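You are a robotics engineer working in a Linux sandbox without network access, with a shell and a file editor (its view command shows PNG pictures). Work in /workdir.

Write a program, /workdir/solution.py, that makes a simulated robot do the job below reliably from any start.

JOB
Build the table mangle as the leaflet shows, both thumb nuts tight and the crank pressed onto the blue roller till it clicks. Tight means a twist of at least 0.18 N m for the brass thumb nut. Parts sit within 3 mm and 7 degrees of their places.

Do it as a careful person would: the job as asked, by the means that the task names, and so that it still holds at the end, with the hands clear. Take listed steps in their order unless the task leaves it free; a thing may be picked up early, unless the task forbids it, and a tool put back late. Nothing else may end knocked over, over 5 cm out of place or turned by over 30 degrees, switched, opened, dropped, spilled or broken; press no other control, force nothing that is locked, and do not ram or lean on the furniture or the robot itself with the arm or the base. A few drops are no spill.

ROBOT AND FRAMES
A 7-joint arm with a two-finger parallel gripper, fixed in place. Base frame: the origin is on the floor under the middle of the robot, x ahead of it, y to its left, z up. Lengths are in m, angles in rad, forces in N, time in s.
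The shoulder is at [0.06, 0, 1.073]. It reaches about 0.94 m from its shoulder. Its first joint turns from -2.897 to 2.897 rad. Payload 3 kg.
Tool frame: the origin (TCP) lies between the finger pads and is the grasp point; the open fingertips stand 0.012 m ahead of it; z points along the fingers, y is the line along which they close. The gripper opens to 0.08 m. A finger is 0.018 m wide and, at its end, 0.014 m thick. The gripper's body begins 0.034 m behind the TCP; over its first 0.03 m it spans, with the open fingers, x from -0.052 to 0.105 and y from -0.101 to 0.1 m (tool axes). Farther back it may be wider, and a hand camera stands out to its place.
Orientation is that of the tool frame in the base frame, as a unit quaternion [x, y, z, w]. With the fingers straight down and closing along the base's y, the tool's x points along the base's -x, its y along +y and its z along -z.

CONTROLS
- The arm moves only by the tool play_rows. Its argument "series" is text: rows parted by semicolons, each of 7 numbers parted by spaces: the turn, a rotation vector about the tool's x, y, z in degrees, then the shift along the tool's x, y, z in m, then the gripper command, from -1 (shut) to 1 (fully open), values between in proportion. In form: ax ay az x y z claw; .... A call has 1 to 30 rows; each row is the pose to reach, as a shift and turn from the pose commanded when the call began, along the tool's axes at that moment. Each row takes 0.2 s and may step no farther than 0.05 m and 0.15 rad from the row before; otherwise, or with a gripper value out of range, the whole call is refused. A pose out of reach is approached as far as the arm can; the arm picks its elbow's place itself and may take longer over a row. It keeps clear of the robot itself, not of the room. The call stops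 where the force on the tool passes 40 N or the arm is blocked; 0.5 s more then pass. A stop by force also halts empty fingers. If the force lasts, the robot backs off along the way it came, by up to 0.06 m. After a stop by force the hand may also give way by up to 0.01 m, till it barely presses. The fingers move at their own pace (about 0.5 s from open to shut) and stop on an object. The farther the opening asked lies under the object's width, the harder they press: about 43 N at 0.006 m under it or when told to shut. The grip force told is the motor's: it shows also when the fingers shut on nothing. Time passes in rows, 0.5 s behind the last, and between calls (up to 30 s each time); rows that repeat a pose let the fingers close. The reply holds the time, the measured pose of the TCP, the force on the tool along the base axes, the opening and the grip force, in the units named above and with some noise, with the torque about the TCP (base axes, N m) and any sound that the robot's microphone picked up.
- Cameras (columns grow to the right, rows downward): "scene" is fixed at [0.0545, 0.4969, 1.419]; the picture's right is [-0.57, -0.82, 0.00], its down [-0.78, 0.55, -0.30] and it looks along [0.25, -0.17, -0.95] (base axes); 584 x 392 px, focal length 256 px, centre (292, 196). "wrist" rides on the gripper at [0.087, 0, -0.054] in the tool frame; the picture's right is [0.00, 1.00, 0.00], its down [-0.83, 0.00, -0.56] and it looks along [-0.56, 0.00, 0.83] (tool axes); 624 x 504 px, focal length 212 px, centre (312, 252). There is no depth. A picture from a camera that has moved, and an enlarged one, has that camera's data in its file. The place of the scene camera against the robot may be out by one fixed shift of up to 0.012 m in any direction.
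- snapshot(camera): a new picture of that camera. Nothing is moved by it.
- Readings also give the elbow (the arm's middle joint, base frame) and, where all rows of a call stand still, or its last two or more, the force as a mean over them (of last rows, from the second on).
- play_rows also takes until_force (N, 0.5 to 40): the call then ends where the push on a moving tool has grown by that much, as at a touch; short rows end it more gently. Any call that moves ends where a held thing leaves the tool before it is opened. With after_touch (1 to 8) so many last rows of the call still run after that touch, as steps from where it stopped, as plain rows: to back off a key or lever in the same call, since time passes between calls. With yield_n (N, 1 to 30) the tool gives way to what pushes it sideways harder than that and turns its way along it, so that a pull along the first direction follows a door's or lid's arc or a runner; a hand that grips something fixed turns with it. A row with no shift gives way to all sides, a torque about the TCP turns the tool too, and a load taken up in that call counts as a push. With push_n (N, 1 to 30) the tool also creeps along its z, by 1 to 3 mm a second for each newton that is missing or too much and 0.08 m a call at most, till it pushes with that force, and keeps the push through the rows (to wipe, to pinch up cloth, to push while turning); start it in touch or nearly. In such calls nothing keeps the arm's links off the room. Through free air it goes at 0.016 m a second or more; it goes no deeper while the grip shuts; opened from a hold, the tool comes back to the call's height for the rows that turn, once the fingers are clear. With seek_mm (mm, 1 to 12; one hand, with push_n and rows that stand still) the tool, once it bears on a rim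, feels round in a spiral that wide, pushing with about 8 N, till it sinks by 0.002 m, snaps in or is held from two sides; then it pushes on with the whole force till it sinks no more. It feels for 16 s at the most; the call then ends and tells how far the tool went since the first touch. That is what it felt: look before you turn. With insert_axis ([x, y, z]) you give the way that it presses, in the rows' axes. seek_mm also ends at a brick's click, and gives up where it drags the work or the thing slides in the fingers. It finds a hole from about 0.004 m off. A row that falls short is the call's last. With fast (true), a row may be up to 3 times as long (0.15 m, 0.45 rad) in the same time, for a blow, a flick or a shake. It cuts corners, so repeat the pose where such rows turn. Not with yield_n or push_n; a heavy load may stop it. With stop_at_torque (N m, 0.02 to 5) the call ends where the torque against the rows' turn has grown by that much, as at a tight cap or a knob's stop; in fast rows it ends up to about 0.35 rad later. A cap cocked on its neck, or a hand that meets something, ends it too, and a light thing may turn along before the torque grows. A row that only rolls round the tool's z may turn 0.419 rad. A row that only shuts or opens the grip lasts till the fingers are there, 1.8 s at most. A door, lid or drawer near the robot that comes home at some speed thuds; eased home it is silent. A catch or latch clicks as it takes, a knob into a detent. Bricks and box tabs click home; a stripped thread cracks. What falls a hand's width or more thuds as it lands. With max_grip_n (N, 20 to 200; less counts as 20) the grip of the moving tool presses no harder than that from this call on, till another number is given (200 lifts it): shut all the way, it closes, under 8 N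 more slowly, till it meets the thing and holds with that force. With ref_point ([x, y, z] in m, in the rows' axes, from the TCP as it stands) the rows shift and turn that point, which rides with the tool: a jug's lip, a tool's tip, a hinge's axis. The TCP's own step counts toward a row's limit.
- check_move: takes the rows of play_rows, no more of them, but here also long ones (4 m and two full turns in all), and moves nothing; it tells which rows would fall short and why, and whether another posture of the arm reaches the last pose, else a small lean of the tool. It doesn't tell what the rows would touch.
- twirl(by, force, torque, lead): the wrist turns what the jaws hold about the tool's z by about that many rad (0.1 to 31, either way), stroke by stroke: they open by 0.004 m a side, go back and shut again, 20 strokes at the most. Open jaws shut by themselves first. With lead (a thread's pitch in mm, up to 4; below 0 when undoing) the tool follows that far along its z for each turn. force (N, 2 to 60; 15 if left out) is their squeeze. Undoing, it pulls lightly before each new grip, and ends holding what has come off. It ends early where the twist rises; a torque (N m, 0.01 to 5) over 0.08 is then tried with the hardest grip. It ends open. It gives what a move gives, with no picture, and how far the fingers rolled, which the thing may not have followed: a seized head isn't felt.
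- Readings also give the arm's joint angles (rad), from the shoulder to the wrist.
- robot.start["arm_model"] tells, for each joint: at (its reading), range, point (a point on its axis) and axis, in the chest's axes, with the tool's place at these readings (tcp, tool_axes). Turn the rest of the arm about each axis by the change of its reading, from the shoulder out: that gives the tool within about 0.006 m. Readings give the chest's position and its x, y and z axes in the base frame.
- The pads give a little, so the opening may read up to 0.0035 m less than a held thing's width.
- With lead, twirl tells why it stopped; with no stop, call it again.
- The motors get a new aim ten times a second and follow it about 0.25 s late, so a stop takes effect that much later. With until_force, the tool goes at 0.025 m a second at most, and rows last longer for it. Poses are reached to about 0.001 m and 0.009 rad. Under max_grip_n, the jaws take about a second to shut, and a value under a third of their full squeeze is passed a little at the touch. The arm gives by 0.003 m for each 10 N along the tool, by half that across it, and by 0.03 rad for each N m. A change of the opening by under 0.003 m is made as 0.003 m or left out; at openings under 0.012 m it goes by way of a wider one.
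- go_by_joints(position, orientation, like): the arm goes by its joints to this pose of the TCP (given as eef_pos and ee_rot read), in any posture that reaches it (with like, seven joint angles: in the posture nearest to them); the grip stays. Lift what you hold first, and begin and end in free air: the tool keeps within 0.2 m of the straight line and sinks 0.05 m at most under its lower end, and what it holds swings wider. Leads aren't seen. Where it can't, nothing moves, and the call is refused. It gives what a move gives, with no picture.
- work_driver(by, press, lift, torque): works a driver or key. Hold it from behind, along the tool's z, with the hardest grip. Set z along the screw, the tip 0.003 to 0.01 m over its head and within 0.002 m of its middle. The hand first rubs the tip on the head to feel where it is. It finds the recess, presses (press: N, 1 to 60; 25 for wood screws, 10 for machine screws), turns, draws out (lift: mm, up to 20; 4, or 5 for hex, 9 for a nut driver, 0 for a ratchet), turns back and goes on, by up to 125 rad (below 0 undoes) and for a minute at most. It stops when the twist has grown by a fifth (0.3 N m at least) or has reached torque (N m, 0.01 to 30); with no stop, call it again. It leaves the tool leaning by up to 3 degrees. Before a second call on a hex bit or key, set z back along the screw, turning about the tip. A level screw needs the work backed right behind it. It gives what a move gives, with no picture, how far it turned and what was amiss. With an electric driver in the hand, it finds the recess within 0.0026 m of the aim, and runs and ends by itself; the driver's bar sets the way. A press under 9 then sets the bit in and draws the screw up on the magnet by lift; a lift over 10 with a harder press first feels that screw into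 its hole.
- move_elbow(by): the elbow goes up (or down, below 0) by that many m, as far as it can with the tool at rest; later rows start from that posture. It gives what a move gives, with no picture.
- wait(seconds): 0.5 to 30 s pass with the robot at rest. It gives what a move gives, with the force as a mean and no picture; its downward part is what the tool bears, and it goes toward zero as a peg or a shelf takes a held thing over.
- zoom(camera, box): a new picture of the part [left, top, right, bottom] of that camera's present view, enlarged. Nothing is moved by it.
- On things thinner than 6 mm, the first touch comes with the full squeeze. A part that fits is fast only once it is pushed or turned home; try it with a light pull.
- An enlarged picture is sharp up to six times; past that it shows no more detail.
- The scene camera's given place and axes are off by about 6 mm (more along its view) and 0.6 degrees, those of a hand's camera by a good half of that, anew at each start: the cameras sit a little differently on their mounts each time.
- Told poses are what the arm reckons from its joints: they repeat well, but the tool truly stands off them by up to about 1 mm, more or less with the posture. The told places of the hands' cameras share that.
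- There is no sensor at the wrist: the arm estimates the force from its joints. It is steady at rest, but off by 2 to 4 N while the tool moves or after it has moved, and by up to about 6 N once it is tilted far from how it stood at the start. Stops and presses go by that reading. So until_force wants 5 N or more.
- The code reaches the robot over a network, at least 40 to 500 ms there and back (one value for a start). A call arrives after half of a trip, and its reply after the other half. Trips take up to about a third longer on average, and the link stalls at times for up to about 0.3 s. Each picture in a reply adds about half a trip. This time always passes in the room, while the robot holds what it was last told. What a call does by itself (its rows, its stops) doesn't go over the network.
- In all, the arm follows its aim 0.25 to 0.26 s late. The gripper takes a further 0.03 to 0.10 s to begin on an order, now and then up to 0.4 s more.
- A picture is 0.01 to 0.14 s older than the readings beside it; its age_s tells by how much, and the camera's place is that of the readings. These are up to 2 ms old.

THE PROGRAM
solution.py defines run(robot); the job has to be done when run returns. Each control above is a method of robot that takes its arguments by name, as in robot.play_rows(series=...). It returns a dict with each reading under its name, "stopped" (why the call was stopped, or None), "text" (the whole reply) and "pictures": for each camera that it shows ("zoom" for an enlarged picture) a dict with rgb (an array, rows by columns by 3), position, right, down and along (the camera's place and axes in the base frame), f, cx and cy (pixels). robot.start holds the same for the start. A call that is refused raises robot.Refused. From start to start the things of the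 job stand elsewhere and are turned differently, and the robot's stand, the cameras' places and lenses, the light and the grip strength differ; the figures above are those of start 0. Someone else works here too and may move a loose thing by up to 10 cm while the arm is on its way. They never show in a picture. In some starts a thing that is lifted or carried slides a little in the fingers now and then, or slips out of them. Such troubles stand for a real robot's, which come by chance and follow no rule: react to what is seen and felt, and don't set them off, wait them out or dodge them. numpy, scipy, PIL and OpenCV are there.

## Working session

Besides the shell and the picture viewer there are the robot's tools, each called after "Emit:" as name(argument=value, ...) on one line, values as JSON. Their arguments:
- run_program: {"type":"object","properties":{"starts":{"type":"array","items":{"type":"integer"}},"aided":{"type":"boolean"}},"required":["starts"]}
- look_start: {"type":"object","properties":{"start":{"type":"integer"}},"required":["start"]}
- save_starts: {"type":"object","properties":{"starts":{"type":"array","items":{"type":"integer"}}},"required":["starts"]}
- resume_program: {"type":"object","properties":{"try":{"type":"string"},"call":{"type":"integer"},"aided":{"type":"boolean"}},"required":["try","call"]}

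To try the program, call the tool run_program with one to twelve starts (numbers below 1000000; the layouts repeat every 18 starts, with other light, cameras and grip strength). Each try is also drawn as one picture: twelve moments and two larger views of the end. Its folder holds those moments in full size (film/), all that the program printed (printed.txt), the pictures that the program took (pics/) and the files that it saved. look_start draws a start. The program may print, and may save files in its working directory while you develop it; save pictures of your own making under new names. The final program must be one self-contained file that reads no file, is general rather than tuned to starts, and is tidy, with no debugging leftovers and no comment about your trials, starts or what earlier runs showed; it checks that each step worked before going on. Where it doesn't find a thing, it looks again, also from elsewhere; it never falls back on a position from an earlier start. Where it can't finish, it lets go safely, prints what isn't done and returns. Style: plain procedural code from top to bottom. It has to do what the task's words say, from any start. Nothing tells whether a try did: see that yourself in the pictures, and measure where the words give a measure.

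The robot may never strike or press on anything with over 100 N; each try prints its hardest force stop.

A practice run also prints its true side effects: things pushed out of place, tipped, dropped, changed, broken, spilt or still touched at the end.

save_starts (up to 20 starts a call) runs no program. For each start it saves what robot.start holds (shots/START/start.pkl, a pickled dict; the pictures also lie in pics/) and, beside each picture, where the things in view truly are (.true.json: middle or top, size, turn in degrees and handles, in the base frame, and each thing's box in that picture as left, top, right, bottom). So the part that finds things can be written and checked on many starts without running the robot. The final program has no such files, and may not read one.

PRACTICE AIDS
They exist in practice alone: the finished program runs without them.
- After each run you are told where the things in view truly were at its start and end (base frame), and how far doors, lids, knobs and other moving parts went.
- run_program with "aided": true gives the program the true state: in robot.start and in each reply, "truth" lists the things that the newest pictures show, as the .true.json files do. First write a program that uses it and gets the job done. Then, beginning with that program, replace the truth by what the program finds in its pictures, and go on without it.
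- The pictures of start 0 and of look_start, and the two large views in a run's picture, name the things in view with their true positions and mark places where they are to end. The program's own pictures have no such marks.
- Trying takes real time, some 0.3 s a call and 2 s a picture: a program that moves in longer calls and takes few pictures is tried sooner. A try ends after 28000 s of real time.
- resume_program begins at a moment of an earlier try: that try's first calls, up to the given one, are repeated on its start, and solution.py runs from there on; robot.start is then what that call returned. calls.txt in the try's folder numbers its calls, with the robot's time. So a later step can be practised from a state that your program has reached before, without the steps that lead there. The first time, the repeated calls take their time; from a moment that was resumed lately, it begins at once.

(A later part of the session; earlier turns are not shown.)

Emit:
run_program(starts=[148,149,150,151,152,153,154,155,156,157,158,159], aided=true)

```text
start 148: the program ran to its end; ended at 1888 s after 766 calls; force stops 0; side effects: none; picture: runs/053_start148/film.png
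truly, at the start (base frame, m): table mangle frame middle [0.342, 0.525, 0.808], turned -45.0 degrees; mangle gutter middle [0.219, 0.403, 0.737], turned -45.0 degrees; plain roller middle [0.58, 0.318, 0.748], turned -133.0 degrees; drive roller middle [0.535, 0.257, 0.748], turned -137.0 degrees; brass bearing middle [0.168, 0.317, 0.736], turned -53.0 degrees; black bearing middle [-0.046, 0.552, 0.741], turned 113.0 degrees; coil spring middle [0.184, 0.608, 0.741], turned -45.0 degrees; brass bearing middle [0.134, 0.525, 0.736], turned -39.0 degrees; black bearing middle [-0.068, 0.694, 0.741], turned 109.0 degrees; coil spring middle [0.003, 0.479, 0.741], turned 11.0 degrees; mangle top bar middle [0.17, 0.728, 0.742], turned -45.0 degrees; feed shelf middle [0.1, 0.415, 0.757], turned -36.0 degrees; brass thumb nut middle [0.054, 0.563, 0.737], turned -52.0 degrees; brass thumb nut middle [-0.057, 0.616, 0.737], turned -64.0 degrees; black roller crank middle [0.448, 0.264, 0.739], turned 146.0 degrees; grey work board middle [0.29, 0.431, 0.732], turned -45.0 degrees
truly, at the end (base frame, m): table mangle frame middle [0.341, 0.526, 0.808], turned -45.0 degrees; mangle gutter middle [0.347, 0.532, 0.749], turned 135.0 degrees; plain roller middle [0.347, 0.532, 0.78], turned 45.0 degrees; drive roller middle [0.356, 0.524, 0.818], turned -135.0 degrees; black bearing middle [0.418, 0.461, 0.837], turned 135.0 degrees; black bearing middle [0.277, 0.602, 0.837], turned 135.0 degrees; coil spring middle [0.416, 0.459, 0.851], turned -11.0 degrees; mangle top bar middle [0.347, 0.533, 0.876], turned -45.0 degrees; feed shelf middle [0.311, 0.495, 0.769], turned 135.0 degrees; brass thumb nut middle [0.291, 0.617, 0.879], turned -108.0 degrees; brass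 thumb nut middle [0.404, 0.447, 0.879], turned -101.0 degrees; black roller crank middle [0.459, 0.422, 0.79], turned 45.0 degrees; grey work board middle [0.29, 0.431, 0.732], turned -45.0 degrees
Trying again: the hand has no room to put the black bearing in as it holds it.
Trying again: the hand has no room to put the black bearing in as it holds it.
The mangle is built.

start 149: the program ran to its end; ended at 1712 s after 729 calls; force stops 0; side effects: none; picture: runs/053_start149/film.png
truly, at the start (base frame, m): table mangle frame middle [0.491, 0.517, 0.808], turned -45.0 degrees; mangle gutter middle [0.418, 0.294, 0.737], turned 16.0 degrees; plain roller middle [0.728, 0.308, 0.748], turned -134.0 degrees; drive roller middle [0.683, 0.247, 0.748], turned -137.0 degrees; brass bearing middle [0.206, 0.446, 0.736], turned 26.0 degrees; black bearing middle [0.134, 0.469, 0.736], turned -106.0 degrees; coil spring middle [0.333, 0.6, 0.741], turned -45.0 degrees; brass bearing middle [0.28, 0.488, 0.736], turned -155.0 degrees; black bearing middle [0.068, 0.54, 0.738], turned 178.0 degrees; coil spring middle [0.118, 0.721, 0.741], turned 150.0 degrees; mangle top bar middle [0.32, 0.721, 0.742], turned -45.0 degrees; feed shelf middle [0.1, 0.61, 0.757], turned -52.0 degrees; brass thumb nut middle [0.26, 0.609, 0.737], turned -25.0 degrees; brass thumb nut middle [0.27, 0.67, 0.737], turned 22.0 degrees; black roller crank middle [0.58, 0.145, 0.739], turned -169.0 degrees; grey work board middle [0.439, 0.423, 0.732], turned -45.0 degrees
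truly, at the end (base frame, m): table mangle frame middle [0.491, 0.516, 0.808], turned -45.0 degrees; mangle gutter middle [0.497, 0.523, 0.749], turned -45.0 degrees; plain roller middle [0.497, 0.522, 0.78], turned 45.0 degrees; drive roller middle [0.505, 0.515, 0.818], turned -135.0 degrees; brass bearing middle [0.568, 0.451, 0.766], turned 134.0 degrees; black bearing middle [0.566, 0.452, 0.837], turned -45.0 degrees; brass bearing middle [0.427, 0.595, 0.766], turned 135.0 degrees; black bearing middle [0.427, 0.593, 0.837], turned 135.0 degrees; mangle top bar middle [0.498, 0.522, 0.876], turned 135.0 degrees; feed shelf middle [0.46, 0.486, 0.769], turned 135.0 degrees; brass thumb nut middle [0.441, 0.608, 0.879], turned -54.0 degrees; brass thumb nut middle [0.553, 0.437, 0.879], turned -1.0 degrees; black roller crank middle [0.607, 0.413, 0.79], turned 45.0 degrees; grey work board middle [0.439, 0.423, 0.732], turned -45.0 degrees; mangle leaflet middle [0.672, 0.607, 0.853], turned -43.0 degrees
Trying again: the spring has slipped out of the fingers.
The mangle is built.

start 150: the program ran to its end; ended at 1817 s after 759 calls; force stops 0; side effects: none; picture: runs/053_start150/film.png
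truly, at the start (base frame, m): table mangle frame middle [0.412, 0.596, 0.808], turned -45.0 degrees; mangle gutter middle [0.257, 0.457, 0.737], turned 38.0 degrees; plain roller middle [0.651, 0.389, 0.748], turned -133.0 degrees; drive roller middle [0.606, 0.328, 0.748], turned -136.0 degrees; brass bearing middle [0.274, 0.605, 0.736], turned 61.0 degrees; black bearing middle [0.146, 0.522, 0.741], turned -64.0 degrees; coil spring middle [0.238, 0.687, 0.741], turned -147.0 degrees; brass bearing middle [0.127, 0.779, 0.736], turned -117.0 degrees; black bearing middle [0.226, 0.557, 0.741], turned 176.0 degrees; coil spring middle [0.124, 0.558, 0.741], turned 122.0 degrees; mangle top bar middle [0.24, 0.799, 0.742], turned -45.0 degrees; feed shelf middle [0.025, 0.699, 0.757], turned 143.0 degrees; brass thumb nut middle [0.04, 0.564, 0.73], turned -69.0 degrees; brass thumb nut middle [-0.016, 0.65, 0.737], turned -161.0 degrees; black roller crank middle [0.446, 0.327, 0.739], turned -70.0 degrees; grey work board middle [0.361, 0.502, 0.732], turned -45.0 degrees
truly, at the end (base frame, m): table mangle frame middle [0.413, 0.596, 0.808], turned -45.0 degrees; mangle gutter middle [0.419, 0.603, 0.749], turned -45.0 degrees; plain roller middle [0.419, 0.602, 0.78], turned 45.0 degrees; drive roller middle [0.428, 0.595, 0.818], turned -135.0 degrees; black bearing middle [0.489, 0.532, 0.837], turned -45.0 degrees; coil spring middle [0.487, 0.53, 0.851], turned -101.0 degrees; brass bearing middle [0.49, 0.532, 0.766], turned -46.0 degrees; black bearing middle [0.348, 0.672, 0.837], turned 135.0 degrees; mangle top bar middle [0.42, 0.603, 0.876], turned -45.0 degrees; feed shelf middle [0.386, 0.57, 0.769], turned 140.0 degrees; brass thumb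 nut middle [0.476, 0.518, 0.879], turned 139.0 degrees; brass thumb nut middle [0.363, 0.687, 0.879], turned 128.0 degrees; black roller crank middle [0.527, 0.49, 0.79], turned -135.0 degrees; grey work board middle [0.361, 0.502, 0.732], turned -45.0 degrees
Trying again: the black bearing has slipped out of the fingers.
Trying again: the crank has slipped out of the fingers.
Trying again: the crank has slipped out of the fingers.
Not done: the feed shelf may not sit in its place.

start 151: the program ran to its end; ended at 2299 s after 1429 calls; force stops 0; side effects: none; picture: runs/053_start151/film.png
truly, at the start (base frame, m): table mangle frame middle [0.663, -0.001, 0.808], turned -91.0 degrees; mangle gutter middle [0.49, 0.002, 0.737], turned -91.0 degrees; plain roller middle [0.68, -0.316, 0.748], turned -179.0 degrees; drive roller middle [0.605, -0.326, 0.748], turned 177.0 degrees; brass bearing middle [0.489, 0.314, 0.736], turned -149.0 degrees; black bearing middle [0.573, 0.304, 0.741], turned -174.0 degrees; coil spring middle [0.613, 0.17, 0.741], turned -91.0 degrees; brass bearing middle [0.416, -0.032, 0.736], turned 89.0 degrees; black bearing middle [0.527, 0.134, 0.741], turned 66.0 degrees; coil spring middle [0.446, 0.379, 0.741], turned -155.0 degrees; mangle top bar middle [0.731, 0.244, 0.742], turned -91.0 degrees; feed shelf middle [0.496, 0.232, 0.757], turned 179.0 degrees; brass thumb nut middle [0.614, 0.367, 0.737], turned 87.0 degrees; brass thumb nut middle [0.415, 0.105, 0.737], turned -57.0 degrees; black roller crank middle [0.477, -0.264, 0.739], turned -3.0 degrees; grey work board middle [0.559, -0.029, 0.732], turned -91.0 degrees
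truly, at the end (base frame, m): table mangle frame middle [0.663, -0.001, 0.808], turned -91.0 degrees; mangle gutter middle [0.673, 0.0, 0.749], turned -91.0 degrees; plain roller middle [0.672, -0.001, 0.78], turned 179.0 degrees; drive roller middle [0.672, -0.01, 0.818], turned -1.0 degrees; brass bearing middle [0.671, -0.101, 0.766], turned 89.0 degrees; black bearing middle [0.67, -0.1, 0.837], turned -91.0 degrees; coil spring middle [0.481, 0.113, 0.737], turned -98.0 degrees; brass bearing middle [0.674, 0.099, 0.766], turned -90.0 degrees; black bearing middle [0.673, 0.098, 0.837], turned 89.0 degrees; coil spring middle [0.672, 0.098, 0.851], turned -167.0 degrees; mangle top bar middle [0.731, 0.244, 0.742], turned -91.0 degrees; feed shelf middle [0.491, -0.007, 0.757], turned 150.0 degrees; brass thumb nut middle [0.614, 0.367, 0.737], turned 87.0 degrees; brass thumb nut middle [0.415, 0.105, 0.737], turned -57.0 degrees; black roller crank middle [0.488, -0.17, 0.739], turned 1.0 degrees; grey work board middle [0.56, -0.029, 0.732], turned -91.0 degrees
Trying again: the spring has slipped out of the fingers.
Trying again: the spring could not be laid handy.
Trying again: the spring could not be laid handy.
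Trying again: the spring could not be laid handy.
Trying again: the spring could not be laid handy.
Trying again: the feed shelf has slipped out of the fingers.
Trying again: the spring could not be laid handy.
Trying again: the spring could not be laid handy.
Trying again: the spring could not be laid handy.
Not done: the spring could not be fitted; still to be fitted: spring, top bar, thumb nut, thumb nut, crank, feed shelf.

start 152: the program ran to its end; ended at 1504 s after 691 calls; force stops 0; side effects: none; picture: runs/053_start152/film.png
truly, at the start (base frame, m): table mangle frame middle [0.483, 0.455, 0.808], turned -45.0 degrees; mangle gutter middle [0.406, 0.206, 0.737], turned -55.0 degrees; plain roller middle [0.721, 0.247, 0.748], turned -133.0 degrees; drive roller middle [0.676, 0.186, 0.748], turned -136.0 degrees; brass bearing middle [0.07, 0.486, 0.736], turned 142.0 degrees; black bearing middle [0.319, 0.306, 0.741], turned -63.0 degrees; coil spring middle [0.325, 0.537, 0.741], turned -45.0 degrees; brass bearing middle [0.243, 0.421, 0.736], turned 52.0 degrees; black bearing middle [0.119, 0.414, 0.736], turned 74.0 degrees; coil spring middle [0.341, 0.426, 0.741], turned 114.0 degrees; mangle top bar middle [0.319, 0.726, 0.741], turned 105.0 degrees; feed shelf middle [0.148, 0.488, 0.757], turned -45.0 degrees; brass thumb nut middle [0.059, 0.571, 0.737], turned -128.0 degrees; brass thumb nut middle [0.221, 0.648, 0.737], turned 66.0 degrees; black roller crank middle [0.496, 0.059, 0.735], turned 146.0 degrees; grey work board middle [0.431, 0.361, 0.732], turned -45.0 degrees
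truly, at the end (base frame, m): table mangle frame middle [0.483, 0.454, 0.808], turned -45.0 degrees; mangle gutter middle [0.489, 0.461, 0.749], turned -45.0 degrees; plain roller middle [0.49, 0.46, 0.78], turned 45.0 degrees; drive roller middle [0.499, 0.452, 0.818], turned -135.0 degrees; brass bearing middle [0.56, 0.39, 0.766], turned -45.0 degrees; black bearing middle [0.419, 0.531, 0.837], turned -45.0 degrees; brass bearing middle [0.419, 0.532, 0.766], turned -44.0 degrees; black bearing middle [0.559, 0.39, 0.837], turned -45.0 degrees; mangle top bar middle [0.489, 0.461, 0.876], turned -45.0 degrees; feed shelf middle [0.453, 0.424, 0.769], turned -45.0 degrees; brass thumb nut middle [0.546, 0.376, 0.879], turned -154.0 degrees; brass thumb nut middle [0.433, 0.546, 0.879], turned 26.0 degrees; black roller crank middle [0.602, 0.35, 0.79], turned 45.0 degrees; grey work board middle [0.431, 0.361, 0.732], turned -45.0 degrees; mangle leaflet middle [0.684, 0.552, 0.853], turned -52.0 degrees
Trying again: the gutter is no longer where it was.
The mangle is built.

start 153: the program ran to its end; ended at 1790 s after 723 calls; force stops 0; side effects: none; picture: runs/053_start153/film.png
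truly, at the start (base frame, m): table mangle frame middle [0.521, 0.412, 0.808], turned -44.0 degrees; mangle gutter middle [0.4, 0.289, 0.737], turned -44.0 degrees; plain roller middle [0.762, 0.207, 0.748], turned -133.0 degrees; drive roller middle [0.717, 0.146, 0.748], turned -136.0 degrees; brass bearing middle [0.366, 0.237, 0.736], turned 31.0 degrees; black bearing middle [0.201, 0.682, 0.739], turned 91.0 degrees; coil spring middle [0.363, 0.494, 0.741], turned -44.0 degrees; brass bearing middle [0.247, 0.461, 0.736], turned -63.0 degrees; black bearing middle [0.174, 0.518, 0.741], turned -43.0 degrees; coil spring middle [0.269, 0.589, 0.741], turned 98.0 degrees; mangle top bar middle [0.348, 0.614, 0.742], turned -44.0 degrees; feed shelf middle [0.129, 0.471, 0.757], turned -35.0 degrees; brass thumb nut middle [0.124, 0.589, 0.737], turned -46.0 degrees; brass thumb nut middle [0.385, 0.391, 0.737], turned 89.0 degrees; black roller crank middle [0.577, 0.222, 0.739], turned 135.0 degrees; grey work board middle [0.471, 0.318, 0.732], turned -44.0 degrees
truly, at the end (base frame, m): table mangle frame middle [0.522, 0.412, 0.808], turned -44.0 degrees; mangle gutter middle [0.527, 0.419, 0.749], turned -45.0 degrees; plain roller middle [0.528, 0.418, 0.78], turned 46.0 degrees; drive roller middle [0.536, 0.411, 0.818], turned -134.0 degrees; brass bearing middle [0.457, 0.489, 0.766], turned -44.0 degrees; black bearing middle [0.598, 0.349, 0.837], turned 136.0 degrees; brass bearing middle [0.6, 0.349, 0.766], turned -43.0 degrees; black bearing middle [0.457, 0.488, 0.837], turned -44.0 degrees; mangle top bar middle [0.528, 0.419, 0.876], turned 135.0 degrees; feed shelf middle [0.492, 0.381, 0.769], turned 135.0 degrees; brass thumb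 nut middle [0.585, 0.334, 0.879], turned -144.0 degrees; brass thumb nut middle [0.471, 0.503, 0.879], turned 48.0 degrees; black roller crank middle [0.64, 0.31, 0.789], turned 46.0 degrees; grey work board middle [0.471, 0.318, 0.732], turned -44.0 degrees; mangle leaflet middle [0.672, 0.561, 0.853], turned -53.0 degrees
Trying again: the brass bearing has slipped out of the fingers.
Trying again: the black bearing has slipped out of the fingers.
Trying again: the spring has slipped out of the fingers.
Trying again: the top bar has slipped out of the fingers.
The mangle is built.

start 154: the program ran to its end; ended at 1549 s after 741 calls; force stops 0; side effects: none; picture: runs/053_start154/film.png
truly, at the start (base frame, m): table mangle frame middle [0.49, 0.52, 0.808], turned -46.0 degrees; mangle gutter middle [0.443, 0.246, 0.737], turned -32.0 degrees; plain roller middle [0.725, 0.309, 0.748], turned -134.0 degrees; drive roller middle [0.679, 0.249, 0.748], turned -138.0 degrees; brass bearing middle [0.226, 0.584, 0.736], turned -69.0 degrees; black bearing middle [0.294, 0.59, 0.741], turned 31.0 degrees; coil spring middle [0.334, 0.605, 0.741], turned -46.0 degrees; brass bearing middle [0.134, 0.667, 0.736], turned -31.0 degrees; black bearing middle [0.052, 0.544, 0.732], turned 54.0 degrees; coil spring middle [0.377, 0.474, 0.741], turned 9.0 degrees; mangle top bar middle [0.331, 0.707, 0.742], turned 125.0 degrees; feed shelf middle [0.156, 0.558, 0.757], turned -46.0 degrees; brass thumb nut middle [0.23, 0.453, 0.737], turned 138.0 degrees; brass thumb nut middle [0.357, 0.515, 0.737], turned -76.0 degrees; black roller crank middle [0.498, 0.337, 0.739], turned -123.0 degrees; grey work board middle [0.437, 0.427,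 0.732], turned -46.0 degrees
truly, at the end (base frame, m): table mangle frame middle [0.489, 0.52, 0.808], turned -46.0 degrees; mangle gutter middle [0.495, 0.527, 0.749], turned -46.0 degrees; plain roller middle [0.496, 0.526, 0.78], turned 44.0 degrees; drive roller middle [0.504, 0.518, 0.818], turned -136.0 degrees; brass bearing middle [0.426, 0.599, 0.766], turned 134.0 degrees; black bearing middle [0.425, 0.599, 0.837], turned -46.0 degrees; brass bearing middle [0.566, 0.455, 0.766], turned -46.0 degrees; black bearing middle [0.564, 0.455, 0.837], turned 134.0 degrees; mangle top bar middle [0.496, 0.527, 0.876], turned -46.0 degrees; feed shelf middle [0.458, 0.49, 0.769], turned -46.0 degrees; brass thumb nut middle [0.551, 0.441, 0.879], turned 133.0 degrees; brass thumb nut middle [0.441, 0.612, 0.879], turned -123.0 degrees; black roller crank middle [0.605, 0.416, 0.79], turned 45.0 degrees; grey work board middle [0.437, 0.427, 0.732], turned -46.0 degrees; mangle leaflet middle [0.647, 0.687, 0.853], turned -39.0 degrees
Trying again: the gutter is no longer where it was.
Trying again: the crank did not go in.
The mangle is built.

start 155: the program ran to its end; ended at 1589 s after 684 calls; force stops 1, the hardest at 40 N; side effects: none; picture: runs/053_start155/film.png
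truly, at the start (base frame, m): table mangle frame middle [0.412, -0.459, 0.808], turned -135.0 degrees; mangle gutter middle [0.187, -0.447, 0.737], turned 72.0 degrees; plain roller middle [0.203, -0.696, 0.748], turned 136.0 degrees; drive roller middle [0.142, -0.651, 0.748], turned 133.0 degrees; brass bearing middle [0.233, -0.232, 0.732], turned 60.0 degrees; black bearing middle [0.562, -0.056, 0.741], turned -135.0 degrees; coil spring middle [0.495, -0.301, 0.741], turned -135.0 degrees; brass bearing middle [0.486, -0.171, 0.736], turned 36.0 degrees; black bearing middle [0.695, -0.148, 0.738], turned 104.0 degrees; coil spring middle [0.443, -0.019, 0.728], turned 46.0 degrees; mangle top bar middle [0.615, -0.288, 0.742], turned -135.0 degrees; feed shelf middle [0.414, -0.15, 0.757], turned 47.0 degrees; brass thumb nut middle [0.514, -0.133, 0.737], turned 172.0 degrees; brass thumb nut middle [0.434, -0.27, 0.737], turned 142.0 degrees; black roller crank middle [0.047, -0.629, 0.739], turned -32.0 degrees; grey work board middle [0.318, -0.406, 0.732], turned -135.0 degrees
truly, at the end (base frame, m): table mangle frame middle [0.411, -0.458, 0.808], turned -135.0 degrees; plain roller middle [0.417, -0.465, 0.78], turned -45.0 degrees; drive roller middle [0.409, -0.473, 0.818], turned 135.0 degrees; brass bearing middle [0.347, -0.535, 0.766], turned 44.0 degrees; black bearing middle [0.488, -0.394, 0.837], turned -135.0 degrees; brass bearing middle [0.488, -0.395, 0.766], turned -135.0 degrees; black bearing middle [0.347, -0.534, 0.837], turned 45.0 degrees; mangle top bar middle [0.418, -0.465, 0.876], turned -135.0 degrees; feed shelf middle [0.381, -0.427, 0.769], turned -135.0 degrees; brass thumb nut middle [0.333, -0.521, 0.879],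 turned -109.0 degrees; brass thumb nut middle [0.503, -0.409, 0.879], turned 108.0 degrees; black roller crank middle [0.307, -0.576, 0.789], turned -45.0 degrees; grey work board middle [0.318, -0.406, 0.732], turned -135.0 degrees; mangle leaflet middle [0.52, -0.623, 0.853], turned -137.0 degrees
Trying again: the black bearing is no longer where it was.
The mangle is built.

start 156: the program ran to its end; ended at 1787 s after 769 calls; force stops 0; side effects: none; picture: runs/053_start156/film.png
truly, at the start (base frame, m): table mangle frame middle [0.518, 0.49, 0.808], turned -45.0 degrees; mangle gutter middle [0.481, 0.233, 0.737], turned -164.0 degrees; plain roller middle [0.757, 0.283, 0.748], turned -134.0 degrees; drive roller middle [0.712, 0.222, 0.748], turned -137.0 degrees; brass bearing middle [0.371, 0.298, 0.736], turned -141.0 degrees; black bearing middle [0.343, 0.397, 0.741], turned -7.0 degrees; coil spring middle [0.361, 0.573, 0.741], turned -45.0 degrees; brass bearing middle [0.171, 0.61, 0.736], turned 12.0 degrees; black bearing middle [0.213, 0.388, 0.737], turned 146.0 degrees; coil spring middle [0.23, 0.696, 0.741], turned 116.0 degrees; mangle top bar middle [0.346, 0.693, 0.742], turned -45.0 degrees; feed shelf middle [0.145, 0.5, 0.757], turned -45.0 degrees; brass thumb nut middle [0.278, 0.366, 0.737], turned -159.0 degrees; brass thumb nut middle [0.102, 0.673, 0.732], turned 50.0 degrees; black roller crank middle [0.639, 0.119, 0.739], turned -146.0 degrees; grey work board middle [0.467, 0.396, 0.732], turned -45.0 degrees
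truly, at the end (base frame, m): table mangle frame middle [0.518, 0.489, 0.808], turned -45.0 degrees; mangle gutter middle [0.523, 0.496, 0.749], turned 135.0 degrees; plain roller middle [0.523, 0.496, 0.78], turned 45.0 degrees; drive roller middle [0.532, 0.488, 0.818], turned -135.0 degrees; brass bearing middle [0.454, 0.567, 0.766], turned 134.0 degrees; black bearing middle [0.454, 0.566, 0.837], turned -45.0 degrees; brass bearing middle [0.594, 0.425, 0.766], turned -46.0 degrees; black bearing middle [0.593, 0.425, 0.837], turned 135.0 degrees; mangle top bar middle [0.524, 0.495, 0.876], turned 135.0 degrees; feed shelf middle [0.487, 0.459, 0.769], turned -45.0 degrees; brass thumb nut middle [0.468, 0.581, 0.879], turned -170.0 degrees; brass thumb nut middle [0.58, 0.41, 0.879], turned -60.0 degrees; black roller crank middle [0.634, 0.386, 0.789], turned 45.0 degrees; grey work board middle [0.467, 0.396, 0.732], turned -45.0 degrees; mangle leaflet middle [0.642, 0.678, 0.853], turned -34.0 degrees
Trying again: the spring has slipped out of the fingers.
Trying again: the top bar has slipped out of the fingers.
The mangle is built.

start 157: the program ran to its end; ended at 1433 s after 686 calls; force stops 0; side effects: none; picture: runs/053_start157/film.png
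truly, at the start (base frame, m): table mangle frame middle [0.448, 0.561, 0.808], turned -45.0 degrees; mangle gutter middle [0.368, 0.385, 0.737], turned 142.0 degrees; plain roller middle [0.686, 0.354, 0.748], turned -133.0 degrees; drive roller middle [0.641, 0.292, 0.748], turned -137.0 degrees; brass bearing middle [0.448, 0.426, 0.736], turned -62.0 degrees; black bearing middle [0.24, 0.522, 0.741], turned 99.0 degrees; coil spring middle [0.29, 0.643, 0.741], turned -45.0 degrees; brass bearing middle [0.194, 0.74, 0.736], turned 59.0 degrees; black bearing middle [0.115, 0.53, 0.741], turned 52.0 degrees; coil spring middle [0.337, 0.537, 0.741], turned 96.0 degrees; mangle top bar middle [0.276, 0.764, 0.742], turned -45.0 degrees; feed shelf middle [0.059, 0.649, 0.757], turned -25.0 degrees; brass thumb nut middle [0.199, 0.461, 0.737], turned 171.0 degrees; brass thumb nut middle [0.14, 0.796, 0.737], turned 67.0 degrees; black roller crank middle [0.301, 0.356, 0.739], turned -42.0 degrees; grey work board middle [0.396, 0.467, 0.732], turned -45.0 degrees
truly, at the end (base frame, m): table mangle frame middle [0.447, 0.561, 0.808], turned -45.0 degrees; mangle gutter middle [0.452, 0.567, 0.749], turned -45.0 degrees; plain roller middle [0.453, 0.567, 0.78], turned 45.0 degrees; drive roller middle [0.463, 0.558, 0.818], turned -135.0 degrees; black bearing middle [0.383, 0.637, 0.837], turned 135.0 degrees; coil spring middle [0.522, 0.495, 0.851], turned -12.0 degrees; black bearing middle [0.523, 0.496, 0.837], turned 135.0 degrees; mangle top bar middle [0.453, 0.567, 0.876], turned 135.0 degrees; feed shelf middle [0.417, 0.53, 0.769], turned -45.0 degrees; brass thumb nut middle [0.397, 0.652, 0.879], turned 140.0 degrees; brass thumb nut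 middle [0.51, 0.482, 0.879], turned -4.0 degrees; black roller crank middle [0.566, 0.457, 0.79], turned 45.0 degrees; grey work board middle [0.396, 0.467, 0.732], turned -45.0 degrees; mangle leaflet middle [0.587, 0.736, 0.853], turned -54.0 degrees
The mangle is built.

start 158: the program ran to its end; ended at 1416 s after 664 calls; force stops 0; side effects: none; picture: runs/053_start158/film.png
truly, at the start (base frame, m): table mangle frame middle [0.373, 0.483, 0.808], turned -44.0 degrees; mangle gutter middle [0.252, 0.359, 0.737], turned -44.0 degrees; plain roller middle [0.614, 0.278, 0.748], turned -132.0 degrees; drive roller middle [0.569, 0.216, 0.748], turned -136.0 degrees; brass bearing middle [0.212, 0.315, 0.736], turned 78.0 degrees; black bearing middle [-0.038, 0.566, 0.741], turned -94.0 degrees; coil spring middle [0.215, 0.564, 0.741], turned -44.0 degrees; brass bearing middle [-0.049, 0.636, 0.736], turned 178.0 degrees; black bearing middle [0.053, 0.53, 0.741], turned -113.0 degrees; coil spring middle [-0.013, 0.494, 0.741], turned 167.0 degrees; mangle top bar middle [0.2, 0.684, 0.742], turned -44.0 degrees; feed shelf middle [0.103, 0.398, 0.757], turned -54.0 degrees; brass thumb nut middle [0.04, 0.715, 0.737], turned -19.0 degrees; brass thumb nut middle [0.083, 0.694, 0.737], turned -44.0 degrees; black roller crank middle [0.353, 0.361, 0.739], turned -45.0 degrees; grey work board middle [0.323, 0.388, 0.732], turned -44.0 degrees
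truly, at the end (base frame, m): table mangle frame middle [0.373, 0.482, 0.808], turned -45.0 degrees; mangle gutter middle [0.379, 0.488, 0.749], turned 135.0 degrees; plain roller middle [0.379, 0.488, 0.78], turned 45.0 degrees; drive roller middle [0.388, 0.481, 0.818], turned -135.0 degrees; brass bearing middle [0.308, 0.56, 0.766], turned -45.0 degrees; black bearing middle [0.45, 0.418, 0.837], turned -45.0 degrees; brass bearing middle [0.451, 0.418, 0.766], turned 135.0 degrees; black bearing middle [0.309, 0.558, 0.837], turned 135.0 degrees; mangle top bar middle [0.38, 0.489, 0.876], turned 135.0 degrees; feed shelf middle [0.343, 0.452, 0.769], turned 135.0 degrees; brass thumb nut middle [0.436, 0.404, 0.879], turned -96.0 degrees; brass thumb nut middle [0.323, 0.573, 0.879], turned -79.0 degrees; black roller crank middle [0.492, 0.38, 0.79], turned 45.0 degrees; grey work board middle [0.323, 0.388, 0.732], turned -44.0 degrees; mangle leaflet middle [0.554, 0.642, 0.853], turned -49.0 degrees
The mangle is built.

start 159: the program ran to its end; ended at 1905 s after 821 calls; force stops 0; side effects: none; picture: runs/053_start159/film.png
truly, at the start (base frame, m): table mangle frame middle [0.483, 0.525, 0.808], turned -45.0 degrees; mangle gutter middle [0.361, 0.403, 0.737], turned -45.0 degrees; plain roller middle [0.721, 0.318, 0.748], turned -134.0 degrees; drive roller middle [0.676, 0.257, 0.748], turned -137.0 degrees; brass bearing middle [0.215, 0.395, 0.733], turned -23.0 degrees; black bearing middle [0.204, 0.469, 0.741], turned 73.0 degrees; coil spring middle [0.325, 0.608, 0.741], turned -45.0 degrees; brass bearing middle [0.32, 0.351, 0.736], turned 155.0 degrees; black bearing middle [0.11, 0.712, 0.741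], turned -68.0 degrees; coil spring middle [0.262, 0.362, 0.741], turned -13.0 degrees; mangle top bar middle [0.311, 0.728, 0.742], turned -45.0 degrees; feed shelf middle [0.08, 0.667, 0.753], turned 136.0 degrees; brass thumb nut middle [0.211, 0.588, 0.737], turned 31.0 degrees; brass thumb nut middle [0.151, 0.547, 0.737], turned -13.0 degrees; black roller crank middle [0.578, 0.243, 0.739], turned 131.0 degrees; grey work board middle [0.431, 0.431, 0.732], turned -45.0 degrees
truly, at the end (base frame, m): table mangle frame middle [0.483, 0.525, 0.808], turned -45.0 degrees; mangle gutter middle [0.489, 0.531, 0.749], turned -45.0 degrees; plain roller middle [0.489, 0.531, 0.78], turned 45.0 degrees; drive roller middle [0.498, 0.523, 0.818], turned -135.0 degrees; brass bearing middle [0.56, 0.461, 0.766], turned -46.0 degrees; black bearing middle [0.418, 0.601, 0.837], turned 135.0 degrees; brass bearing middle [0.418, 0.603, 0.766], turned 135.0 degrees; black bearing middle [0.559, 0.461, 0.837], turned 135.0 degrees; mangle top bar middle [0.488, 0.531, 0.876], turned 135.0 degrees; feed shelf middle [0.452, 0.495, 0.769], turned 135.0 degrees; brass thumb nut middle [0.432, 0.616, 0.879], turned 2.0 degrees; brass thumb nut middle [0.545, 0.447, 0.879], turned -95.0 degrees; black roller crank middle [0.601, 0.422, 0.79], turned 45.0 degrees; grey work board middle [0.431, 0.431, 0.732], turned -45.0 degrees; mangle leaflet middle [0.632, 0.721, 0.853], turned -27.0 degrees
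Trying again: the brass bearing is no longer where it was.
Trying again: the black bearing has slipped out of the fingers.
Trying again: the black bearing has slipped out of the fingers.
The mangle is built.
```

```bash
cd /workdir && awk '/===== 13/{f=1} f' runs/053_start150/log.txt | cut -c1-220 | head -60
```

```text
[617] ===== 13 feed shelf
[621]    feed shelf False e0.89 c1.00 lean 0 True
[621] match feed shelf 0.89 [-346. -210.   28.] lean 0 truth feed shelf T0 [-0.  -0.7 -1. ]
[621] grip feed shelf [65. -0. 27.] [-0.98  0.21  0.  ] tilt 62 30
[621] DETOUR [ 1.62  0.78  0.08  1.45 -0.07  0.92  0.15] [-392.54 -227.71  136.82] [-412.82 -258.59   44.64] 1.9510682291829922
[621] CHECKPOINT cpu 282
[625] hover fit 0.92 [ 0.4 -0.1 -0.1 -0.2  0.  -0. ]
[627] feel 30.0 left 0.1 F [0.1 0.  3.7] None [ 0.6 -0.   0.3 -0.1 -0.   0. ]
[628] gripped w 14.8 of 16.0 F [0. 0. 4.] [ 0.1 -0.4  0.5 -0.   0.  -0.1]
[629] swung 0.91/0.91 [-0.3  0.2 -0.2  0.  -0.  -0. ]
[629] in hand 0.91/0.92 w 14.8 [-0.3  0.2 -0.2  0.  -0.  -0. ] [-0.3  0.   0.4  0.1  0.6  0.1]
[630] seat room 11.9
[632] swung 0.96/0.90 [-0.8 -0.  -0.5  0.1 -1.3 -0.1]
[632] in hand 0.96/0.97 w 14.8 [ 0.  -0.   0.   0.1 -0.1 -0. ] [ 0.5 -0.3  1.9  0.2  1.9  0.2]
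[633] frame here 0.88 [ 0.5  0.5  0.8  0.   0.  -0.1]
[639] feel 48.0 left -0.6 F [ 0.1 -0.8  3.3] None [-0.4  0.6 -0.2 -0.3  0.1  0.2]
[640] frame here 0.84 [ 0.9  0.2  0.5  0.  -0.  -0.1]
[644]    TEXT stopped in row 3: the force on the tool changed by as much as was asked; the commanded pose now lies on the row's line, as far along as the tool got
[644] feel 29.8 left 5.6 F [0.6 1.9 6.7] stopped in row 3: the force on the tool  [-2.6 -1.   5.6 -0.1 -2.1 -0.2]
[648]    TEXT stopped in row 3: the force on the tool changed by as much as was asked; the commanded pose now lies on the row's line, as far along as the tool got
[648] feel 23.0 left 18.0 F [ 0.1 -0.7  3.8] stopped in row 3: the force on the tool  [-0.1 -0.  18.  -0.  -0.1  0.2]
[649]    TEXT stopped in row 2: the force on the tool changed by as much as was asked; the commanded pose now lies on the row's line, as far along as the tool got
[649] feel 18.0 left 18.0 F [-0.2 -1.5  4.2] stopped in row 2: the force on the tool  [-0.   0.2 18.  -0.  -0.1  0.2]
[653]    TEXT stopped in row 2: the force on the tool changed by as much as was asked; the commanded pose now lies on the row's line, as far along as the tool got
[653] feel 23.0 left 17.0 F [0.  0.1 3.4] stopped in row 2: the force on the tool  [-0.9  0.4 17.  -0.  -0.1  0.2]
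[654]    TEXT stopped in row 2: the force on the tool changed by as much as was asked; the commanded pose now lies on the row's line, as far along as the tool got
[654] feel 17.0 left 15.9 F [-1.6 -1.6  3.6] stopped in row 2: the force on the tool  [-0.8 -0.4 15.9 -0.2 -0.   0.1]
[658]    TEXT stopped in row 3: the force on the tool changed by as much as was asked; the commanded pose now lies on the row's line, as far along as the tool got
[658] feel 23.0 left 17.9 F [-0.1  0.2  3.5] stopped in row 3: the force on the tool  [-0.   0.1 17.9  0.1 -0.1  0. ]
[659]    TEXT stopped in row 2: the force on the tool changed by as much as was asked; the commanded pose now lies on the row's line, as far along as the tool got
[659] feel 17.9 left 17.9 F [ 0.1 -0.7  5.4] stopped in row 2: the force on the tool  [ 0.1 -0.3 17.9 -0.  -0.1  0.2]
[663]    TEXT stopped in row 3: the force on the tool changed by as much as was asked; the commanded pose now lies on the row's line, as far along as the tool got
[663] feel 23.0 left 17.7 F [ 0.5 -0.3  3.7] stopped in row 3: the force on the tool  [-0.1 -0.5 17.7 -0.1 -0.2  0.2]
[664]    TEXT stopped in row 2: the force on the tool changed by as much as was asked; the commanded pose now lies on the row's line, as far along as the tool got
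[664] feel 17.7 left 17.8 F [-0.5 -0.4  3.9] stopped in row 2: the force on the tool  [-0.  -0.1 17.8 -0.  -0.1  0.2]
[668]    TEXT stopped in row 3: the force on the tool changed by as much as was asked; the commanded pose now lies on the row's line, as far along as the tool got
[668] feel 23.0 left 17.9 F [-2.  -1.2  5.1] stopped in row 3: the force on the tool  [ 0.2 -0.  17.9 -0.  -0.1  0.2]
[669]    TEXT stopped in row 2: the force on the tool changed by as much as was asked; the commanded pose now lies on the row's line, as far along as the tool got
[669] feel 17.9 left 17.8 F [-0.4 -0.9  4.9] stopped in row 2: the force on the tool  [ 0.1 -0.  17.8 -0.  -0.1  0.2]
[674] feel 23.0 left 1.6 F [-2.5  0.9  7.7] None [-1.  -0.4  1.6  0.2 -0.6  0.3]
[674] WENT IN feed shelf 6 [ 0.  -1.8  0. ] tool x [0.1 0.5 0.9]
[681] SITS feed shelf 0.53 [2.1 2.1 4.1] 5.0 truth [-0.8  6.   0.1] T1 frame [0.3 0.2 0.4]
[684] elbow 0.015 [ 1.39  0.68 -0.41  1.39  0.28  1.13  1.46] [-0.5  0.4 -0.1 -0.3 -0.1 -0. ]
[686] SITS feed shelf 0.34 [-0.3 -0.7 -0.4] 1.4 truth [-0.8  6.   0.1] T1 frame [ 0.1  0.4 -0.3]
[692] frame in survey 0.58 [ 0.3 -0.2 -0.7  0.   0.  -0.1]
[692] survey, large done; missing ['feed shelf']
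[692] spot [ -1. -48.  20.] len 143 area 908 ['feed shelf'] []
[696]    feed shelf False e0.91 c1.00 lean 0 False
[696]    feed shelf True e0.61 c1.00 lean 8 False
[696] match None 0.50 [ -1. -48.  20.] None truth feed shelf T1 [ -2.   -0.3 -20.7]
[696] spot [-21. -54.  20.] len 155 area 463 ['feed shelf'] []
[700]    feed shelf False e0.86 c1.00 lean 0 False
[700]    feed shelf True e0.58 c1.00 lean 8 False
[700] match None 0.50 [-21. -54.  20.] None truth feed shelf T1 [-21.3   9.6 -20.7]
[700] spot [155.  -7.   8.] len 60 area 295 [] []
[700] spot [175.  -7.   8.] len 72 area 216 [] []
[700] spot [-52. -48.  20.] len 41 area 135 [] []
[700] spot [ 19. -51.  20.] len 32 area 106 [] []
[700] spot [ 53. -48.  20.] len 37 area 99 [] []
[700] spot [ 98. -42.  20.] len 37 area 79 [] []
```

```bash
cd /workdir && awk '/===== 8/{f=1} f' runs/053_start151/log.txt | grep -v -E "still|feel |elbow|swung|CHECKPOINT|frame in survey|survey, large" | cut -c1-200 | head -110
```

```text
[387] ===== 8 spring
[391]    spring False e0.93 c1.00 lean 90 True
[391] match spring 0.93 [-111. -193.    8.] lean 90 truth spring T90 [ 0.2 -1.   0.6]
[395]    feed shelf False e0.96 c1.00 lean 0 True
[395] match feed shelf 0.96 [-230. -180.   27.] lean 0 truth feed shelf T0 [ 0.1 -1.2 -1.3]
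[399]    feed shelf False e0.96 c1.00 lean 0 True
[399] match feed shelf 0.96 [-230. -180.   27.] lean 0 truth feed shelf T0 [-0.  -1.1 -1.1]
[399] grip feed shelf [ 0  0 53] [0. 1. 0.] tilt 0 57.8
[401] hover fit 0.95 [-0.   0.   0.2 -0.  -0.4 -0. ]
[404] gripped w 43.2 of 43.8 F [-0.2 -0.6  1.2] [ 0.2  0.1 -0.4 -0.1 -0.2 -0. ]
[405] in hand 0.95/0.93 w 43.2 [ 0.  -0.   0.1  0.   0.2 -0. ] [ 0.2 -0.   0.3 -0.   0.4 -0. ]
[406] put down feed shelf [  10.11 -179.76   53.3 ] tilt 0 lean 0
[414]    spring False e0.96 c1.00 lean 90 True
[414] match spring 0.96 [-111. -192.    8.] lean 90 truth spring T90 [ 0.9 -0.3  0.5]
[418]    feed shelf False e0.86 c1.00 lean 0 True
[418] match feed shelf 0.86 [  10. -180.   27.] lean 0 truth feed shelf T0 [ 0.1 -1.2 -0.8]
[422]    feed shelf False e0.87 c1.00 lean 0 True
[422] match feed shelf 0.87 [  10. -180.   27.] lean 0 truth feed shelf T0 [-0.1 -1.  -0.8]
[422] grip feed shelf [ 0  0 53] [0. 1. 0.] tilt 0 57.8
[424] hover fit 0.94 [ 0.  -0.1 -0.2 -0.2 -0.3 -0. ]
[427] gripped w 43.2 of 43.8 F [-0.5  0.7  1.2] [ 0.3  0.1 -0.2  0.1 -0.2  0.1]
[428] in hand 0.90/0.95 w 43.2 [-0.2 -0.1 -0.   0.   0.2  0.1] [-0.1 -0.   0.1 -0.1  0.3  0.1]
[429] put down feed shelf [   9.92 -180.     53.08] tilt 0 lean 0
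[437]    spring False e0.91 c1.00 lean 90 True
[437] match spring 0.91 [-111. -192.    8.] lean 90 truth spring T90 [ 1.1 -0.3  0.3]
[441]    feed shelf False e0.86 c1.00 lean 0 True
[441] match feed shelf 0.86 [  11. -180.   27.] lean 0 truth feed shelf T0 [ 0.1 -1.  -0.5]
[445]    feed shelf False e0.86 c1.00 lean 0 True
[445] match feed shelf 0.86 [  11. -180.   27.] lean 0 truth feed shelf T0 [ 0.3 -1.1 -0.5]
[445] grip feed shelf [ 0  0 53] [0. 1. 0.] tilt 0 57.8
[447] hover fit 0.94 [-0.   0.  -0.4 -0.2 -0.3 -0. ]
[450] gripped w 43.2 of 43.8 F [ 0.8 -0.6  0.7] [ 0.3 -0.2 -0.2 -0.1  0.2  0.1]
[451] in hand 0.85/0.89 w 43.2 [ 0.6  0.1 -0.1  0.   0.3  0.1] [1.1 0.  0.  0.1 0.4 0.1]
[452] put down feed shelf [  10.5  -179.31   53.03] tilt 0 lean 0
[460]    spring False e0.95 c1.00 lean 90 True
[460] match spring 0.95 [-111. -192.    8.] lean 90 truth spring T90 [ 1.  -0.2  0.3]
[464]    feed shelf False e0.88 c1.00 lean 0 True
[464] match feed shelf 0.88 [  10. -179.   27.] lean 0 truth feed shelf T0 [ 0.5 -0.4 -1. ]
[468]    feed shelf False e0.87 c1.00 lean 0 True
[468] match feed shelf 0.87 [  10. -179.   27.] lean 0 truth feed shelf T0 [ 0.4 -0.4 -0.7]
[468] grip feed shelf [ 0  0 53] [0. 1. 0.] tilt 0 57.8
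[470] hover fit 0.94 [ 0.1 -0.4 -0.1 -0.2 -0.3 -0. ]
[473] gripped w 43.2 of 43.8 F [-0.2  0.9  1.9] [ 0.4 -0.1 -0.4  0.1 -0.   0.1]
[474] in hand 0.87/0.87 w 43.2 [0.5 0.  0.1 0.  0.2 0.1] [0.7 0.  0.3 0.  0.4 0. ]
[475] put down feed shelf [  10.35 -179.4    52.89] tilt 0 lean 0
[483]    spring False e0.94 c1.00 lean 90 True
[483] match spring 0.94 [-111. -192.    8.] lean 90 truth spring T90 [ 1.1 -0.4  0.2]
[487]    feed shelf False e0.88 c1.00 lean 0 True
[487] match feed shelf 0.88 [  11. -180.   27.] lean 0 truth feed shelf T0 [-0.  -0.6 -0.8]
[491]    feed shelf False e0.87 c1.00 lean 0 True
[491] match feed shelf 0.87 [  11. -180.   27.] lean 0 truth feed shelf T0 [ 0.  -0.4 -0.8]
[491] grip feed shelf [ 0  0 53] [0. 1. 0.] tilt 0 57.8
[493] hover fit 0.94 [ 0.1 -0.1 -0.2 -0.2 -0.3  0. ]
[496] gripped w 43.2 of 43.8 F [ 0.4 -0.8  0.3] [ 0.3 -0.2 -0.2 -0.1 -0.1 -0. ]
[497] in hand 0.90/0.87 w 43.2 [ 0.6 -0.  -0.1 -0.   0.2 -0. ] [ 0.8 -0.  -0.  -0.   0.4 -0. ]
[498] put down feed shelf [  10.41 -179.19   53.22] tilt 0 lean 0
[506]    spring False e0.96 c1.00 lean 90 True
[506] match spring 0.96 [-111. -192.    8.] lean 90 truth spring T90 [ 1.1 -0.3  0.2]
[510]    feed shelf False e0.85 c1.00 lean 2 True
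[510] match feed shelf 0.85 [  11. -180.   27.] lean 2 truth feed shelf T0 [-0.3 -1.7 -0.6]
[514]    feed shelf False e0.87 c1.00 lean 2 True
[514] match feed shelf 0.87 [  11. -180.   27.] lean 2 truth feed shelf T0 [-0.4 -1.6 -1. ]
[514] grip feed shelf [ 0  0 53] [0. 1. 0.] tilt 0 57.8
[516] hover fit 0.91 [-0.1  0.2  0.   0.  -0.2  0.1]
[519] gripped w 43.2 of 43.8 F [0.8 0.  0.6] [-0.1 -0.5 -0.7 -0.3  0.1 -0.1]
[520] in hand 0.91/0.87 w 43.2 [ 0.2  0.1 -0.1 -0.   0.2 -0. ] [ 0.3  0.  -0.   0.1  0.2 -0.1]
[521] put down feed shelf [  10.18 -179.8    52.43] tilt 0 lean 0
[525] TROUBLE the spring could not be laid handy
[529]    spring False e0.94 c1.00 lean 90 True
[529] match spring 0.94 [-111. -192.    8.] lean 90 truth spring T90 [ 1.  -0.3  0.1]
[533]    feed shelf False e0.87 c1.00 lean 0 True
[533] match feed shelf 0.87 [  10. -179.   27.] lean 0 truth feed shelf T0 [-0.2 -1.  -0.7]
[537]    feed shelf False e0.88 c1.00 lean 0 True
[537] match feed shelf 0.88 [  10. -179.   27.] lean 0 truth feed shelf T0 [-0.6 -0.9 -0.7]
[537] grip feed shelf [ 0  0 53] [0. 1. 0.] tilt 0 57.8
[539] hover fit 0.94 [ 0.2 -0.2 -0.3 -0.1 -0.3  0. ]
[542] gripped w 43.2 of 43.8 F [-0.9 -0.2 -1.3] [ 0.2 -0.4 -0.2 -0.1  0.2 -0.2]
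[543] in hand 0.86/0.88 w 43.2 [ 0.4  0.1 -0.2 -0.   0.2 -0.1] [ 0.4  0.  -0.2  0.1  0.2 -0.1]
[544] put down feed shelf [  10.35 -179.5    52.77] tilt 0 lean 0
[552]    spring False e0.95 c1.00 lean 90 True
[552] match spring 0.95 [-111. -192.    8.] lean 90 truth spring T90 [ 1.1 -0.3  0. ]
[556]    feed shelf False e0.87 c1.00 lean 0 True
[556] match feed shelf 0.87 [  10. -179.   27.] lean 0 truth feed shelf T0 [-0.5 -1.1 -0.8]
[560]    feed shelf False e0.87 c1.00 lean 0 True
[560] match feed shelf 0.87 [  10. -179.   27.] lean 0 truth feed shelf T0 [-0.5 -1.1 -0.6]
[560] grip feed shelf [ 0  0 53] [0. 1. 0.] tilt 0 57.8
[562] hover fit 0.94 [ 0.1  0.2 -0.4 -0.2 -0.3 -0. ]
[565] gripped w 43.2 of 43.8 F [0.4 1.3 1.1] [ 0.2 -0.4 -0.2  0.2 -0.2  0.1]
[566] in hand 0.90/0.88 w 43.2 [ 0.3 -0.   0.   0.   0.2  0.1] [ 0.5 -0.   0.1 -0.   0.3  0.1]
[567] put down feed shelf [  10.3  -179.45   53.11] tilt 0 lean 0
[575]    spring False e0.95 c1.00 lean 90 True
[575] match spring 0.95 [-111. -192.    8.] lean 90 truth spring T90 [ 1.1 -0.4 -0. ]
[579]    feed shelf False e0.86 c1.00 lean 0 True
[579] match feed shelf 0.86 [  11. -180.   27.] lean 0 truth feed shelf T0 [ 0.2 -0.8 -0.8]
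[583]    feed shelf False e0.88 c1.00 lean 0 True
[583] match feed shelf 0.88 [  11. -180.   27.] lean 0 truth feed shelf T0 [ 0.2 -0.7 -0.8]
[583] grip feed shelf [ 0  0 53] [0. 1. 0.] tilt 0 57.8
[585] hover fit 0.94 [ 0.2  0.  -0.2 -0.2 -0.3 -0. ]
[588] gripped w 43.2 of 43.8 F [-0.9  0.5 -0.5] [-0.2 -0.  -0.5 -0.   0.  -0.1]
[589] in hand 0.91/0.91 w 43.2 [ 0.7 -0.1 -0.1 -0.   0.3 -0. ] [ 0.8 -0.  -0.1 -0.1  0.5 -0. ]
[590] put down feed shelf [  10.1  -179.63   52.84] tilt 0 lean 0
[598]    spring False e0.95 c1.00 lean 90 True
[598] match spring 0.95 [-111. -192.    8.] lean 90 truth spring T90 [ 1.1 -0.3 -0.1]
[602]    feed shelf False e0.87 c1.00 lean 0 True
[602] match feed shelf 0.87 [  11. -180.   27.] lean 0 truth feed shelf T0 [-0.4 -0.9 -0.8]
[606]    feed shelf False e0.88 c1.00 lean 0 True
[606] match feed shelf 0.88 [  11. -180.   27.] lean 0 truth feed shelf T0 [-0.4 -0.9 -1. ]
[606] grip feed shelf [ 0  0 53] [0. 1. 0.] tilt 0 57.8
[608] hover fit 0.94 [-0.  -0.1 -0.1 -0.1 -0.3  0. ]
[611] gripped w 43.2 of 43.8 F [-0.8  0.   1.6] [-0.3 -0.1 -0.6  0.1 -0.1  0.1]
```

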